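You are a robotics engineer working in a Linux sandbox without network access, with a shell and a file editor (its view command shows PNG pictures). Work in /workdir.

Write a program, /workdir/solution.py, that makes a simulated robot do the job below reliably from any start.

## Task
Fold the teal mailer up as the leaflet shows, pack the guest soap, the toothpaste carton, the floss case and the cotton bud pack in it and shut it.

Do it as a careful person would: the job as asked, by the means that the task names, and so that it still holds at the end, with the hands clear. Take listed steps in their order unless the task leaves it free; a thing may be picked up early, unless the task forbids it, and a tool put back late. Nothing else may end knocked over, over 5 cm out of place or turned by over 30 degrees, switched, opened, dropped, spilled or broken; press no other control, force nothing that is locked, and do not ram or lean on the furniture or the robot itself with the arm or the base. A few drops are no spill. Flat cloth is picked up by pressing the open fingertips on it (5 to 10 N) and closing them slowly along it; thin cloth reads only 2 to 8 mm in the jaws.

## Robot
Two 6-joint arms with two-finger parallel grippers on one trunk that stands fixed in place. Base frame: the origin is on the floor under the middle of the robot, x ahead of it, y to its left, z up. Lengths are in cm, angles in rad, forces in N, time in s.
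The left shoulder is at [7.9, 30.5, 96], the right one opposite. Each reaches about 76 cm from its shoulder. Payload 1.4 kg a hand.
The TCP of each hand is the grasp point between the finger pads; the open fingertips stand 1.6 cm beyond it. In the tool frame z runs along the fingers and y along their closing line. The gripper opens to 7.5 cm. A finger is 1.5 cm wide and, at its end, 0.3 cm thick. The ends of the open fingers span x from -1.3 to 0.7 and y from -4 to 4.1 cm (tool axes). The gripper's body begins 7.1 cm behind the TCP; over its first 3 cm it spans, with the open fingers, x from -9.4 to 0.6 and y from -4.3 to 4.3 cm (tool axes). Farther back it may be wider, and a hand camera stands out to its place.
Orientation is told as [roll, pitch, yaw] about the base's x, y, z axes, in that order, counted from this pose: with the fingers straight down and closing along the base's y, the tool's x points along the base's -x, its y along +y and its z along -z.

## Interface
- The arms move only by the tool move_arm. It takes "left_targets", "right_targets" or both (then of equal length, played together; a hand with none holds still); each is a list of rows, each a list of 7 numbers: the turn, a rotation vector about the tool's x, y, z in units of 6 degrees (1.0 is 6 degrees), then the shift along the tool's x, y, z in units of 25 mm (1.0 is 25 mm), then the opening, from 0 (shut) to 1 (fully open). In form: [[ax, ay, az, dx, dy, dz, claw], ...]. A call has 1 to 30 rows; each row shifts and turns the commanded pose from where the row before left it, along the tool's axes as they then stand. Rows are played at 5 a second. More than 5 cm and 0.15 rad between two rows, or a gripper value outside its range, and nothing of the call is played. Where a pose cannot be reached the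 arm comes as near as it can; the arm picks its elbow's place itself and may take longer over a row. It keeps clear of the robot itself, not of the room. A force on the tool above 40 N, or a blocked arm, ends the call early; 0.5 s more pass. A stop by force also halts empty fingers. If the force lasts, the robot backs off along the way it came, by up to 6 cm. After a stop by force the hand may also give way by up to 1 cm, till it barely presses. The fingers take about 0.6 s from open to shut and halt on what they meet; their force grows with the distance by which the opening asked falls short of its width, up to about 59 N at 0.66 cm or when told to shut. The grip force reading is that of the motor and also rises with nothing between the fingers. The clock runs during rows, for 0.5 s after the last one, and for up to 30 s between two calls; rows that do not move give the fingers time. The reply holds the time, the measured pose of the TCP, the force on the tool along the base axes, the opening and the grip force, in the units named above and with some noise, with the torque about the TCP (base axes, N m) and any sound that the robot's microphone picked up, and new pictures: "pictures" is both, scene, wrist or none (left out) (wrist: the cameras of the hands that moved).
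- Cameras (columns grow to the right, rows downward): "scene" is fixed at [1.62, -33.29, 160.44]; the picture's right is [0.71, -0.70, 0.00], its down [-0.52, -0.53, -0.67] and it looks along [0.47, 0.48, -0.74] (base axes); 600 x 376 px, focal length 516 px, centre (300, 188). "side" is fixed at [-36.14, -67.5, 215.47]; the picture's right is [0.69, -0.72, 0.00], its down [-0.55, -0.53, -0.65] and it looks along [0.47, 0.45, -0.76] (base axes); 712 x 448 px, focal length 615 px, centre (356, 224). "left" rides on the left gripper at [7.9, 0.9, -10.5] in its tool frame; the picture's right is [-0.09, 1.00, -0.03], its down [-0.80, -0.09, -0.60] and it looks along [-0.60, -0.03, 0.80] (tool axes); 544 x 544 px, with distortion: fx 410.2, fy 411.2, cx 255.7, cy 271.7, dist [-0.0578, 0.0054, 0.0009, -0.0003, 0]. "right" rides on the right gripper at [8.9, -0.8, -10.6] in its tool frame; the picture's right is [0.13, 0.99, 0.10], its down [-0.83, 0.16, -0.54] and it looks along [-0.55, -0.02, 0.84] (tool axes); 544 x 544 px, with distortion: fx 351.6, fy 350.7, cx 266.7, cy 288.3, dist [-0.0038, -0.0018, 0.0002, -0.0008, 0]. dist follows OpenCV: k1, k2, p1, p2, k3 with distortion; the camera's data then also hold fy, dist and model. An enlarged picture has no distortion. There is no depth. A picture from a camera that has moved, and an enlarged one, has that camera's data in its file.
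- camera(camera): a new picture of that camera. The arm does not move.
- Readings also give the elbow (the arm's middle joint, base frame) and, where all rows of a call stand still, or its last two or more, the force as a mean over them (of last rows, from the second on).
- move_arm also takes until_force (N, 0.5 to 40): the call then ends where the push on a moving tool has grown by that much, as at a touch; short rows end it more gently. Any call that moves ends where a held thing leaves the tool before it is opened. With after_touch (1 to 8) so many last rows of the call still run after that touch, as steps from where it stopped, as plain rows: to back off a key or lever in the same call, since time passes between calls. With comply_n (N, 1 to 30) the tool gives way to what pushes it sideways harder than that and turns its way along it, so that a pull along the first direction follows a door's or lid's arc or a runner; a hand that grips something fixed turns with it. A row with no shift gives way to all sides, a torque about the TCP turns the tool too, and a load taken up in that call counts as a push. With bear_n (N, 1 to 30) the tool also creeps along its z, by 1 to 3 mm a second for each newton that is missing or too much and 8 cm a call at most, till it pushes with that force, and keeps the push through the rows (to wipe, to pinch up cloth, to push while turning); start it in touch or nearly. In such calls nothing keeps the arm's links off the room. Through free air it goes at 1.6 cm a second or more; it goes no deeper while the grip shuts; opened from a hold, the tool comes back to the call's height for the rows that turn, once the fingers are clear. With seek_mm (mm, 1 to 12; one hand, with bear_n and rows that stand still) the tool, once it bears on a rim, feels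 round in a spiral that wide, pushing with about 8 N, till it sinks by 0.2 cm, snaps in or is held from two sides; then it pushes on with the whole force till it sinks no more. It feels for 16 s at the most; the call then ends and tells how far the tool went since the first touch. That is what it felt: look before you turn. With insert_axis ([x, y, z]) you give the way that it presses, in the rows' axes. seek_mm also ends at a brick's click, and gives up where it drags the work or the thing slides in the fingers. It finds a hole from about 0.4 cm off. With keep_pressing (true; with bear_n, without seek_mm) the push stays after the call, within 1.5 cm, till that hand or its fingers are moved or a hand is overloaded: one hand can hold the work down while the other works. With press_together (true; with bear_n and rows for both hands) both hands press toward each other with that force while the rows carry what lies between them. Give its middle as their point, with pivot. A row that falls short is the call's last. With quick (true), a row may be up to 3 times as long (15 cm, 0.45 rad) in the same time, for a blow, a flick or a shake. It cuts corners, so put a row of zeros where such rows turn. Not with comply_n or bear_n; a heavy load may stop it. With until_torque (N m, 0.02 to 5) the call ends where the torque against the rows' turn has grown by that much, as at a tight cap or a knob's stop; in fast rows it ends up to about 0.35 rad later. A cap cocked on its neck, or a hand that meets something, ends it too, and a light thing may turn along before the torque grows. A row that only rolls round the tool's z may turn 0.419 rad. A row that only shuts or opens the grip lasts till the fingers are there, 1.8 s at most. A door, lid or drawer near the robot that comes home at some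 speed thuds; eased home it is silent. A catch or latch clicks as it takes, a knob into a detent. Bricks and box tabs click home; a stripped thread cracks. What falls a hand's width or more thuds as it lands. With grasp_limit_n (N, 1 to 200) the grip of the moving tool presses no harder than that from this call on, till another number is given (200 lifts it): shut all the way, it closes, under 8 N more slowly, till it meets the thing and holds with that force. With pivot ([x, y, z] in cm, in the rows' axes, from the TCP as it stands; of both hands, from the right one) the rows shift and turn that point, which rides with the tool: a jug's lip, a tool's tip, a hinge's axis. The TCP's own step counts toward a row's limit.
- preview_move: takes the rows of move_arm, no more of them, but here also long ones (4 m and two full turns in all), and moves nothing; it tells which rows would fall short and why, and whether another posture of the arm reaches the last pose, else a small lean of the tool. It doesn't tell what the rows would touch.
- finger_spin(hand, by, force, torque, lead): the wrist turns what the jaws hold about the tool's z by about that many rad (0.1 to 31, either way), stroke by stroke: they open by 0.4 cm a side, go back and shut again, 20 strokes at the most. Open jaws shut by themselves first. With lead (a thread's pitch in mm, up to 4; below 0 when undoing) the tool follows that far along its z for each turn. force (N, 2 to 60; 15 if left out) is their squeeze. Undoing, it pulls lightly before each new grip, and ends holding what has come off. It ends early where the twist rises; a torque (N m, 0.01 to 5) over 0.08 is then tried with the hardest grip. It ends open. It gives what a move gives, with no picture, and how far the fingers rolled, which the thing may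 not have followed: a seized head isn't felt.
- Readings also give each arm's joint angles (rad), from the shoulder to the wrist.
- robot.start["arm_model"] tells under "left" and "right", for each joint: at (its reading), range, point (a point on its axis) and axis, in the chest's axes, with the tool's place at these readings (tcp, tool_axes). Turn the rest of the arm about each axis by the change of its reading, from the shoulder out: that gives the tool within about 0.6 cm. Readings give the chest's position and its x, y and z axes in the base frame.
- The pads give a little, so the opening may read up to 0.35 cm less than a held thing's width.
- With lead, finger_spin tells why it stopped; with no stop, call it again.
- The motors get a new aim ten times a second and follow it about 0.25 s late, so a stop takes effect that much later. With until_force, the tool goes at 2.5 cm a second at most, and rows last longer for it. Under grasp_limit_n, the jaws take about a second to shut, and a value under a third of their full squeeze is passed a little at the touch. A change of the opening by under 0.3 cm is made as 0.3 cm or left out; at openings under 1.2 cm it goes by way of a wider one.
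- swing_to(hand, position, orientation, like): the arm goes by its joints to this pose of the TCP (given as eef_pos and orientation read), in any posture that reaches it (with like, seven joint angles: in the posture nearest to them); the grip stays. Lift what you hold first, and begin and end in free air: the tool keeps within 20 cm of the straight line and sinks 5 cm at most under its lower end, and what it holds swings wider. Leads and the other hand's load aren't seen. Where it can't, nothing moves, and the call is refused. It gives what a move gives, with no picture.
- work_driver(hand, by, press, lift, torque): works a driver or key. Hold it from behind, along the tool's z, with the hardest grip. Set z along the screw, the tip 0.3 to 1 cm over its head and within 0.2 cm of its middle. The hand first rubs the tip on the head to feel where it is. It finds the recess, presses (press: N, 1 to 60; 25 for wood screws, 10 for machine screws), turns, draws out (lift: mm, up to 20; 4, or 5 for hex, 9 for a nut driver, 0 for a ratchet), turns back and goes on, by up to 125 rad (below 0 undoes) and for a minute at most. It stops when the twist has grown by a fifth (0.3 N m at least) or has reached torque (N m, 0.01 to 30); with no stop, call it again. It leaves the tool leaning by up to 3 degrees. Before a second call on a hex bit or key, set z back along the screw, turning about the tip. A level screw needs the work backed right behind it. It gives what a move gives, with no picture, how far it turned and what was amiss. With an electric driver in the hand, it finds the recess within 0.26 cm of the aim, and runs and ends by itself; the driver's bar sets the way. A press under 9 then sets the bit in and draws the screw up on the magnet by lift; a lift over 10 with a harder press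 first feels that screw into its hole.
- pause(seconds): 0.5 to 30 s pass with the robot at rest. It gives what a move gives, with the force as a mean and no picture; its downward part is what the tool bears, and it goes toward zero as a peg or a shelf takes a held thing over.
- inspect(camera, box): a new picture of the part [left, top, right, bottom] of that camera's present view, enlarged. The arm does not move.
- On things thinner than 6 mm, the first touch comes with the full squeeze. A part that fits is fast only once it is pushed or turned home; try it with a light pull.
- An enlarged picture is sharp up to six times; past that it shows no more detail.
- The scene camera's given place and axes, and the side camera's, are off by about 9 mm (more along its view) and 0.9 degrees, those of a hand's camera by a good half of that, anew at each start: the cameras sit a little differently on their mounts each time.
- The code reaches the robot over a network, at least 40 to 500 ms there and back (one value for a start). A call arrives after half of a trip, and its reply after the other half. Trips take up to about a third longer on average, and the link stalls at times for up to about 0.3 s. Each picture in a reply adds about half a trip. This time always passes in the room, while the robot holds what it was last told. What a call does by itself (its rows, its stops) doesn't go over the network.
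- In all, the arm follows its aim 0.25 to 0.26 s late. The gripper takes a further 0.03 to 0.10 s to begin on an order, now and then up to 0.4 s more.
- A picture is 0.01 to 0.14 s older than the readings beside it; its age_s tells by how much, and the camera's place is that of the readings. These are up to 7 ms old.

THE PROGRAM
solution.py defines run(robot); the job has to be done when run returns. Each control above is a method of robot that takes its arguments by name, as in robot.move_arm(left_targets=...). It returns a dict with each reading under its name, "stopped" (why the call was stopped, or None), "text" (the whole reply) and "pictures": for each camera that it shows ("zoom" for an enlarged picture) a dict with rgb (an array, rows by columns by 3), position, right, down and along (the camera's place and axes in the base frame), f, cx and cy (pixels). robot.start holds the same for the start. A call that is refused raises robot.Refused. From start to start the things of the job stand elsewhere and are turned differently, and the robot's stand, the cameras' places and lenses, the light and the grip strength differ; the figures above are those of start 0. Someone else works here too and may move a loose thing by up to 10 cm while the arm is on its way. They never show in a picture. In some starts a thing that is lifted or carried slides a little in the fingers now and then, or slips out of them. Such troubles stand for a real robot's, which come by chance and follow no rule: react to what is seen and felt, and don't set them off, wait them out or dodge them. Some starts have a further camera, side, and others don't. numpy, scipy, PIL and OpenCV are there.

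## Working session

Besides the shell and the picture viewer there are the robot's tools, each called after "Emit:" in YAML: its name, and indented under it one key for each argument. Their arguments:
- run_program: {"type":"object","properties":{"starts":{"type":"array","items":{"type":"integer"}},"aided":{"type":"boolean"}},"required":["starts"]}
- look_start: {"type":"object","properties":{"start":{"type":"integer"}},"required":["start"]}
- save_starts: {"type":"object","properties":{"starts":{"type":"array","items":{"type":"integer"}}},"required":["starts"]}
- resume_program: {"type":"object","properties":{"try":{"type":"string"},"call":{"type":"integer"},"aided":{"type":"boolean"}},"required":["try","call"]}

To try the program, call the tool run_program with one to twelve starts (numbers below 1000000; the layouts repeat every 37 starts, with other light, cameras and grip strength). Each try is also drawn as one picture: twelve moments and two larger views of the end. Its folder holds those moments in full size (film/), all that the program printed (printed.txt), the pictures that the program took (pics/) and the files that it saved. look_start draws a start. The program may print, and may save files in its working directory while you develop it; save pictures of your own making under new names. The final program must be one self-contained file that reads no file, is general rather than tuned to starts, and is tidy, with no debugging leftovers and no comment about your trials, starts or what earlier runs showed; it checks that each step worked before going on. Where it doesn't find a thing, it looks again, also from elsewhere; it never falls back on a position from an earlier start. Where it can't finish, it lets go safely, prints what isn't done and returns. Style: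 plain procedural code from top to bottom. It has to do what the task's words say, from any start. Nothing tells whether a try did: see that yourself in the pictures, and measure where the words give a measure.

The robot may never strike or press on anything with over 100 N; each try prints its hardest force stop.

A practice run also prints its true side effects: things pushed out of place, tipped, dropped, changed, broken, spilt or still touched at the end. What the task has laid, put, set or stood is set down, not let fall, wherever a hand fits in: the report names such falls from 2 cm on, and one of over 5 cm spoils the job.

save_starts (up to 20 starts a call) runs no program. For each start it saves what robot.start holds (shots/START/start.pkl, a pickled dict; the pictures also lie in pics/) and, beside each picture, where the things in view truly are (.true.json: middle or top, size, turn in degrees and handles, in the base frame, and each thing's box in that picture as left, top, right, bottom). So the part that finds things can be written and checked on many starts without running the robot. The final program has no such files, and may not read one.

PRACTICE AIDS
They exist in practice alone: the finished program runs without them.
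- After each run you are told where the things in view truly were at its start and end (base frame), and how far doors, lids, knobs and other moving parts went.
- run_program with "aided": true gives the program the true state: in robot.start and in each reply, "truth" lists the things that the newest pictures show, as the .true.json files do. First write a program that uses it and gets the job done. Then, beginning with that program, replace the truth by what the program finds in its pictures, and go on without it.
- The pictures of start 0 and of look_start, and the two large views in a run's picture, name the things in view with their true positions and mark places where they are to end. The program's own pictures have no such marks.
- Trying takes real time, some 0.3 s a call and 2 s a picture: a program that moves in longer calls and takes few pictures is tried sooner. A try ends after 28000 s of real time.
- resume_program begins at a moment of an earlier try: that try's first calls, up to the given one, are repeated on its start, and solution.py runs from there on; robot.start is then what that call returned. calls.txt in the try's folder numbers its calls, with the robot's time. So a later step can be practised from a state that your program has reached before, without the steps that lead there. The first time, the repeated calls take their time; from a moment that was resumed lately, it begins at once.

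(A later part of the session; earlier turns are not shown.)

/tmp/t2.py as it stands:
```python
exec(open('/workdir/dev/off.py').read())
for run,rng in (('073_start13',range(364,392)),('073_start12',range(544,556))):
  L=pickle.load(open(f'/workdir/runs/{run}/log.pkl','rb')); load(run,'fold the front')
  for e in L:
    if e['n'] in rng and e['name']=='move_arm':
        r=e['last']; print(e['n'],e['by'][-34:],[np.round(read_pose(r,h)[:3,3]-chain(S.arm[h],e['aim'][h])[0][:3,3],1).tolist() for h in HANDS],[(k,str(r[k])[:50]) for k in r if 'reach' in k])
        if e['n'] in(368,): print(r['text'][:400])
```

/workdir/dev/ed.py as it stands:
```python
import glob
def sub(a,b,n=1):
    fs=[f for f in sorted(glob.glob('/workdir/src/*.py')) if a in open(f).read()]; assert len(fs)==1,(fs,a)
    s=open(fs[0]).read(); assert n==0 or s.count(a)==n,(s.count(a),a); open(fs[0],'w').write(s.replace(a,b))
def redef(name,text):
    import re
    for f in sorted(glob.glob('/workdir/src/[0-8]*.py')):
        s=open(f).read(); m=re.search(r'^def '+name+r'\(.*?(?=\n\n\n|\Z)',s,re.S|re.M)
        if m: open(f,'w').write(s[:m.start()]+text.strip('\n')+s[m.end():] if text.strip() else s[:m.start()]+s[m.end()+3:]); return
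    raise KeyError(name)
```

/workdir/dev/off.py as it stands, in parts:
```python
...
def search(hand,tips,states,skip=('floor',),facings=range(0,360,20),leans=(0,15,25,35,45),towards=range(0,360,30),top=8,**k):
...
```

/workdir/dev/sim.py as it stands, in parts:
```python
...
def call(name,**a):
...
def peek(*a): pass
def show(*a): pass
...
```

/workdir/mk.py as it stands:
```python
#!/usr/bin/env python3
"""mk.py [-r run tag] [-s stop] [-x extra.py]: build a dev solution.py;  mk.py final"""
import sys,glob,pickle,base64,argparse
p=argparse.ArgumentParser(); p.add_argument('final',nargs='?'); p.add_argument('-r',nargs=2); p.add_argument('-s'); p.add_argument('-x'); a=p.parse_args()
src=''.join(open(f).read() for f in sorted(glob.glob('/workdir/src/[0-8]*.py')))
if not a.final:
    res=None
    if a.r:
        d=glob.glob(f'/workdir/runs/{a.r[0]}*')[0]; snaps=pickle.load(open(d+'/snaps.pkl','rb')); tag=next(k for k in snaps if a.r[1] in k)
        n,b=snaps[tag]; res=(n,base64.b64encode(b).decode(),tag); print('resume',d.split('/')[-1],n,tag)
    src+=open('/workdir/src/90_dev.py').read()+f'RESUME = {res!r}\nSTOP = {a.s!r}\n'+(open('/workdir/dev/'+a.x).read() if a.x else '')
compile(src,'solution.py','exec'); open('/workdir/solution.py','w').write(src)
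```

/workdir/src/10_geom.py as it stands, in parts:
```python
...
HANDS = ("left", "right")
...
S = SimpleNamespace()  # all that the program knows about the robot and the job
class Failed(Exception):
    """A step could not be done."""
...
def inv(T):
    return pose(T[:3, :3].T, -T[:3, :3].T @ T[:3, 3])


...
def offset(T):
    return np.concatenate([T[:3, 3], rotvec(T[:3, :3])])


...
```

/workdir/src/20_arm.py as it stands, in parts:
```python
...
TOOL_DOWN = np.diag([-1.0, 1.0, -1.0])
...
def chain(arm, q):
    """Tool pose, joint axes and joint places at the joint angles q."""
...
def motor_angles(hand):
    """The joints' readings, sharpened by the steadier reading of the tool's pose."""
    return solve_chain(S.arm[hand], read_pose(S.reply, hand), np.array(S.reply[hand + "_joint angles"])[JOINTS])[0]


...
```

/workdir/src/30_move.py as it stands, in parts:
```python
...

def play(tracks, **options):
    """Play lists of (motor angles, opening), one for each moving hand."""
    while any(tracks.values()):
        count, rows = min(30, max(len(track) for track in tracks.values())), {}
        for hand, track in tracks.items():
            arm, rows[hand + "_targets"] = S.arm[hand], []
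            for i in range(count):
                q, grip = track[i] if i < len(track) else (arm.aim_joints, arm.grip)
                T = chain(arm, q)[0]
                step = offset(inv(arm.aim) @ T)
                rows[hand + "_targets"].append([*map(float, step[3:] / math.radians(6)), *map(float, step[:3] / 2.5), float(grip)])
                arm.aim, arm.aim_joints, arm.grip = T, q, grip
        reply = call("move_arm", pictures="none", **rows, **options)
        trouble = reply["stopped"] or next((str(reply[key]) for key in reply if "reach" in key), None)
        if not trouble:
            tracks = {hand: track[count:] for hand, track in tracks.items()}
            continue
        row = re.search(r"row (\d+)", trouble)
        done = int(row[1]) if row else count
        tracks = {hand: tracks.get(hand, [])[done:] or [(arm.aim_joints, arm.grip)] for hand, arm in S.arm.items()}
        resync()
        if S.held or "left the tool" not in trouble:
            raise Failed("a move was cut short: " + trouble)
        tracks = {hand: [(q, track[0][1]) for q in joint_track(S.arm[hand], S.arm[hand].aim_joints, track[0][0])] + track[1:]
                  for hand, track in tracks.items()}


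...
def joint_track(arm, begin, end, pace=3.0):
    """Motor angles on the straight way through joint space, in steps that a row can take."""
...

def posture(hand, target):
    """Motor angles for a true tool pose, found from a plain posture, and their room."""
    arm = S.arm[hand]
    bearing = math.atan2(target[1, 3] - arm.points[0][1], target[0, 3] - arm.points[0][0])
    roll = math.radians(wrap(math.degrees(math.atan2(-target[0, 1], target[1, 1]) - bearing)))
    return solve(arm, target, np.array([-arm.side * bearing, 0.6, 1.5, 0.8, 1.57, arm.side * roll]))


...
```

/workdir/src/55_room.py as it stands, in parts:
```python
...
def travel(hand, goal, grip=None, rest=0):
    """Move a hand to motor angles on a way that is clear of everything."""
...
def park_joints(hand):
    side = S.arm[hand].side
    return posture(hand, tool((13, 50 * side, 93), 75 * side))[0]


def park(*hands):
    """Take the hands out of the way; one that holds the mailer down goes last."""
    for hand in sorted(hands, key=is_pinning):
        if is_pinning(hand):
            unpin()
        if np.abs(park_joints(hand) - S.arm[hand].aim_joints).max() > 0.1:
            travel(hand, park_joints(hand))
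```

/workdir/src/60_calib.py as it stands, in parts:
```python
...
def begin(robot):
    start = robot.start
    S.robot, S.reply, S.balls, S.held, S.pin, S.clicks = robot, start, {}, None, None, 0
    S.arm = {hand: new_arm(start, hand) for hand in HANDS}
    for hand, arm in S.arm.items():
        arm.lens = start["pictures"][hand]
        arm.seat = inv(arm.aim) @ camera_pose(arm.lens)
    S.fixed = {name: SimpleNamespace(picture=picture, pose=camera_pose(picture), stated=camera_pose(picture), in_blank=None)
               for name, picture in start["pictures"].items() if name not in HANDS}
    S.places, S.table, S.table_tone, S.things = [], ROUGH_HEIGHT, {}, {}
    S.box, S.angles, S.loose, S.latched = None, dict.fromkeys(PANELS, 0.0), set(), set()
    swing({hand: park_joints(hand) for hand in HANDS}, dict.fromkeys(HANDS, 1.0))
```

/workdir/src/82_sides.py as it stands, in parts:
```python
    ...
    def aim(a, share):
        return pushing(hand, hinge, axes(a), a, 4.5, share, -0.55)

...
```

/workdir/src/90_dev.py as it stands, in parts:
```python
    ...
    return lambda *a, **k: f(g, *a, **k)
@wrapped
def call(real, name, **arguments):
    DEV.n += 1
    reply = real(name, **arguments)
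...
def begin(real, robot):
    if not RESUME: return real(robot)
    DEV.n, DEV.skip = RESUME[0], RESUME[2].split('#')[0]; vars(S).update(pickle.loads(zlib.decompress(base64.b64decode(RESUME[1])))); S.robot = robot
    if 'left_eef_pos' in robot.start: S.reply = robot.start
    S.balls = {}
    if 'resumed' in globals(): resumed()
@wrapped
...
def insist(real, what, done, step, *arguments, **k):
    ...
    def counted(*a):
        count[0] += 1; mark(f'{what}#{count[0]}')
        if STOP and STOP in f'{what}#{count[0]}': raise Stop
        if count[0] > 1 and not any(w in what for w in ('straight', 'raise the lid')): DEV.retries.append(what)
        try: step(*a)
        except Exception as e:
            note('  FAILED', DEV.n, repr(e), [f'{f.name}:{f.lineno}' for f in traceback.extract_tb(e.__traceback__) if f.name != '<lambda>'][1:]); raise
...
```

Emit:
run_program:
  starts: [12]
  aided: true

```text
start 12: the program ran to its end; ended at 94 s after 27 calls; force stops 0; side effects: none; picture: runs/075_start12/film.png
truly, at the start (base frame, cm): teal mailer middle [43.4, -0.2, 73.6], turned -156.0 degrees; guest soap middle [31.8, -34.0, 74.5], turned 145.0 degrees; teal mailer inside top [43.6, -0.6, 73.8], turned -156.0 degrees; toothpaste carton middle [44.9, 27.2, 74.5], turned 177.0 degrees; floss case middle [40.2, -30.4, 74.3], turned -172.0 degrees; cotton bud pack middle [28.5, 38.1, 74.4], turned 172.0 degrees; teal mailer right front ear middle [28.3, 2.8, 73.6], turned to -0.0 degrees (shut 90.0, open 0.0); teal mailer front wall middle [39.8, 8.0, 73.6], turned to 0.0 degrees (shut 90.0, open 0.0); teal mailer right back ear middle [35.4, -13.3, 73.6], turned to 0.0 degrees (shut 90.0, open 0.0); teal mailer right wall top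 middle [28.0, -6.9, 73.6], turned to 0.0 degrees (shut 90.0, open 0.0); teal mailer right outer wall middle [31.1, -5.6, 73.6], turned to -0.0 degrees (shut 90.0, open 0.0); teal mailer right inner wall middle [25.0, -8.3, 73.6], turned to 0.0 degrees (shut 90.0, open 0.0); teal mailer right lid wing middle [40.1, -21.1, 73.6], turned to 0.0 degrees (shut 90.0, open 0.0); teal mailer back wall middle [47.0, -8.4, 73.6], turned to -0.0 degrees (shut 90.0, open 0.0); teal mailer left front ear middle [51.4, 13.0, 73.6], turned to -0.0 degrees (shut 90.0, open 0.0); teal mailer lid middle [50.5, -16.4, 73.6], turned to -0.0 degrees (shut 90.0, open 0.0)
truly, at the end (base frame, cm): teal mailer middle [43.4, -0.2, 73.6], turned -156.0 degrees; guest soap middle [31.8, -34.0, 74.5], turned 145.0 degrees; teal mailer inside top [43.6, -0.6, 73.8], turned -156.0 degrees; toothpaste carton middle [44.9, 27.2, 74.5], turned 177.0 degrees; floss case middle [40.2, -30.4, 74.3], turned -172.0 degrees; cotton bud pack middle [28.5, 38.1, 74.4], turned 172.0 degrees; teal mailer right lid wing middle [40.1, -21.1, 73.6], turned to 0.0 degrees (shut 90.0, open 0.0)
truly, parts that move: teal mailer right front ear turns from 90 (shut) to 0 (open) degrees: -0 at the start, -0 to -0 on the way, -0 at the end; teal mailer front wall turns from 90 (shut) to 0 (open) degrees: 0 at the start, 0 to 0 on the way, 0 at the end; teal mailer right back ear turns from 90 (shut) to 0 (open) degrees: 0 at the start, 0 to 0 on the way, 0 at the end; teal mailer right wall top turns from 90 (shut) to 0 (open) degrees: 0 at the start, 0 to 0 on the way, 0 at the end; teal mailer right outer wall turns from 90 (shut) to 0 (open) degrees: -0 at the start, -0 to -0 on the way, -0 at the end; teal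 mailer right inner wall turns from 90 (shut) to 0 (open) degrees: 0 at the start, 0 to 0 on the way, 0 at the end; teal mailer right lid wing turns from 90 (shut) to 0 (open) degrees: 0 at the start, 0 to 0 on the way, 0 at the end; teal mailer back wall turns from 90 (shut) to 0 (open) degrees: -0 at the start, -0 to -0 on the way, -0 at the end
0 A [ 0.12  0.06 -0.2 ] [ 0.2 -0.   0.3] B [-0.27 -0.14 -0.02] [-0.  -0.4 -0.3]
1 A [-0.01 -0.11 -0.13] [ 0.2 -0.   0.2] B [-0.25 -0.15  0.03] [-0.1 -0.2 -0.2]
{'stopped': None, 'text': 'every row is in reach', 'every row is in reach': ''}
left hand would fall short: row 1 (row 1: joint 4 at its end (1 is at the shoulder); short by 78.9 cm and 0.0 rad; no clear posture reaches the last pose from here)
swing [ 0.02 -0.03 -0.13] [ 0.1 -0.1  0.2] ['stopped', 'text', 'time_s', 'chest position', 'chest axes', 'truth', 'pictures'] 41.2
after swing A [ 0.15  0.04 -0.18] [0.6 0.2 0.1] B [-0.24 -0.08  0.1 ] [-0.1 -0.1 -0. ]
swing [-0.04  0.03 -0.19] [ 0.4 -0.1  0. ] ['stopped', 'text', 'time_s', 'chest position', 'chest axes', 'truth', 'pictures'] 60.0
after swing A [ 0.13  0.06 -0.16] [ 0.1  0.  -0.1] B [-0.17 -0.1   0.04] [-0.1 -0.3 -0. ]
after resync A [ 0.07 -0.14 -0.54] [0.8 0.  0. ] B [-0.03 -0.09  0.03] [-0.   0.3 -0.2]
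```

```bash
cd /workdir && sed -i "s/(('073_start13'.*/(('073_start7',[829,830,831,834,*range(854,860)]),):/" /tmp/t2.py && python3 /tmp/t2.py; python3 - <<'E'
exec(open('dev/ed.py').read())
redef('resync','''
def aim_at(hand, q):
    """Note where a hand is now aimed, and give the step to there in the units of a row."""
    arm = S.arm[hand]
    step = offset(inv(arm.aim) @ chain(arm, q)[0])
    arm.aim, arm.aim_joints = chain(arm, q)[0], q
    return [*map(float, step[3:] / math.radians(6)), *map(float, step[:3] / 2.5)]
''')
redef('play','''
def play(tracks, **options):
    """Play lists of (motor angles, opening), one for each moving hand."""
    while any(tracks.values()):
        count, rows = min(30, max(len(track) for track in tracks.values())), {}
        whole = {hand: [(arm.aim_joints, arm.grip)] + tracks.get(hand, []) for hand, arm in S.arm.items()}
        for hand in tracks:
            part = (whole[hand] + whole[hand][-1:] * count)[1:count + 1]
            rows[hand + "_targets"] = [aim_at(hand, q) + [float(grip)] for q, grip in part]
            S.arm[hand].grip = part[-1][1]
        reply = call("move_arm", pictures="none", **rows, **options)
        trouble = reply["stopped"] or next((str(reply[key]) for key in reply if "reach" in key), None)
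        if not trouble:
            tracks = {hand: track[count:] for hand, track in tracks.items()}
            continue
        row = re.search(r"row (\\d+)", trouble)
        done, S.adrift = int(row[1]) if row else count, set(HANDS)
        for hand, track in whole.items():
            aim_at(hand, motor_angles(hand) if reply["stopped"] else track[:done][-1][0])
        if S.held or "left the tool" not in trouble:
            raise Failed("a move was cut short: " + trouble)
        # A panel that slides out from between the fingers stops the call, too; the move goes on.
        rest = {hand: track[done + 1:] or track[-1:] for hand, track in whole.items()}
        tracks = {hand: [(q, track[0][1]) for q in joint_track(S.arm[hand], S.arm[hand].aim_joints, track[0][0], 1.0)] + track[1:]
                  for hand, track in rest.items()}
''')
sub('''            travel(hand, park_joints(hand))
''','''            travel(hand, park_joints(hand))
        if hand in S.adrift:
            renew_aim(hand)
''')
sub('''def posture(hand, target):''','''def renew_aim(hand):
    """Tell the robot a hand's aim outright: rows are steps, and a move that was cut short leaves their sum in doubt."""
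    arm = S.arm[hand]
    call("swing_to", hand=hand, position=arm.aim[:3, 3].tolist(), like=np.insert(arm.aim_joints, 2, 0).tolist(),
         orientation=Rotation.from_matrix(arm.aim[:3, :3] @ TOOL_DOWN).as_euler("xyz").tolist())
    S.adrift.discard(hand)


def posture(hand, target):''')
sub('S.robot, S.reply, S.balls, S.held, S.pin, S.clicks = robot, start, {}, None, None, 0','S.robot, S.reply, S.balls, S.adrift, S.held, S.pin, S.clicks = robot, start, {}, set(), None, None, 0')
sub("    S.balls = {}\n    if 'resumed'","    S.balls = {}; vars(S).setdefault('adrift', set())\n    if 'resumed'")
sub('''@wrapped
def lead(real, hand, *a):
    real(hand, *a); show(hand); peek('lead', hand)''','''@wrapped
def lead(real, hand, *a):
    real(hand, *a); peek('lead', hand)''')
sub("('straight', 'raise the lid')","('straight', 'raise the lid', 'turn the')")
E
./mk.py && python3 dev/sim.py 2 9 3| grep -v "^$" | grep -v "The mailer is" | cut -c1-170
```

```text
829 shut>tuck_flap>go [[1.5, -2.4, 5.6], [0.5, 0.2, 0.5]] []
830 shut>tuck_flap>withdraw>go [[1.4, -2.7, 6.3], [0.4, 0.6, -0.3]] []
831 shut>tuck_flap>withdraw>go [[1.5, -2.5, 5.6], [0.1, 0.2, 0.0]] []
854 stand_back>let_go>withdraw>go [[-0.2, -0.1, -0.6], [-0.1, -0.1, -0.5]] []
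855 stand_back>let_go>go [[-0.2, -0.1, -0.7], [-0.1, 0.0, -0.1]] []
856 stand_back>let_go>set_grip [[-0.2, -0.1, -0.7], [-0.1, 0.0, -0.1]] []
857 stand_back>let_go>withdraw>go [[-0.2, -0.1, -0.7], [-0.1, -0.1, -0.4]] []
858 stand_back>park>travel [[0.1, -0.1, 0.6], [-0.1, -0.1, -0.4]] []
859 stand_back>park>travel [[0.0, -0.1, 0.6], [0.1, -0.1, 0.1]] []
--- start 2 [44.3, 0.1, 73.8] -86.0
calls 551 pics 0 real 11 retries []
   pushes 3 11s
--- start 9 [53.1, 9.4, 73.9] 48.0
calls 546 pics 0 real 22 retries []
   pushes 3 11s
--- start 3 [39.7, -1.1, 73.2] -119.0
calls 550 pics 0 real 33 retries []
   pushes 3 11s
```

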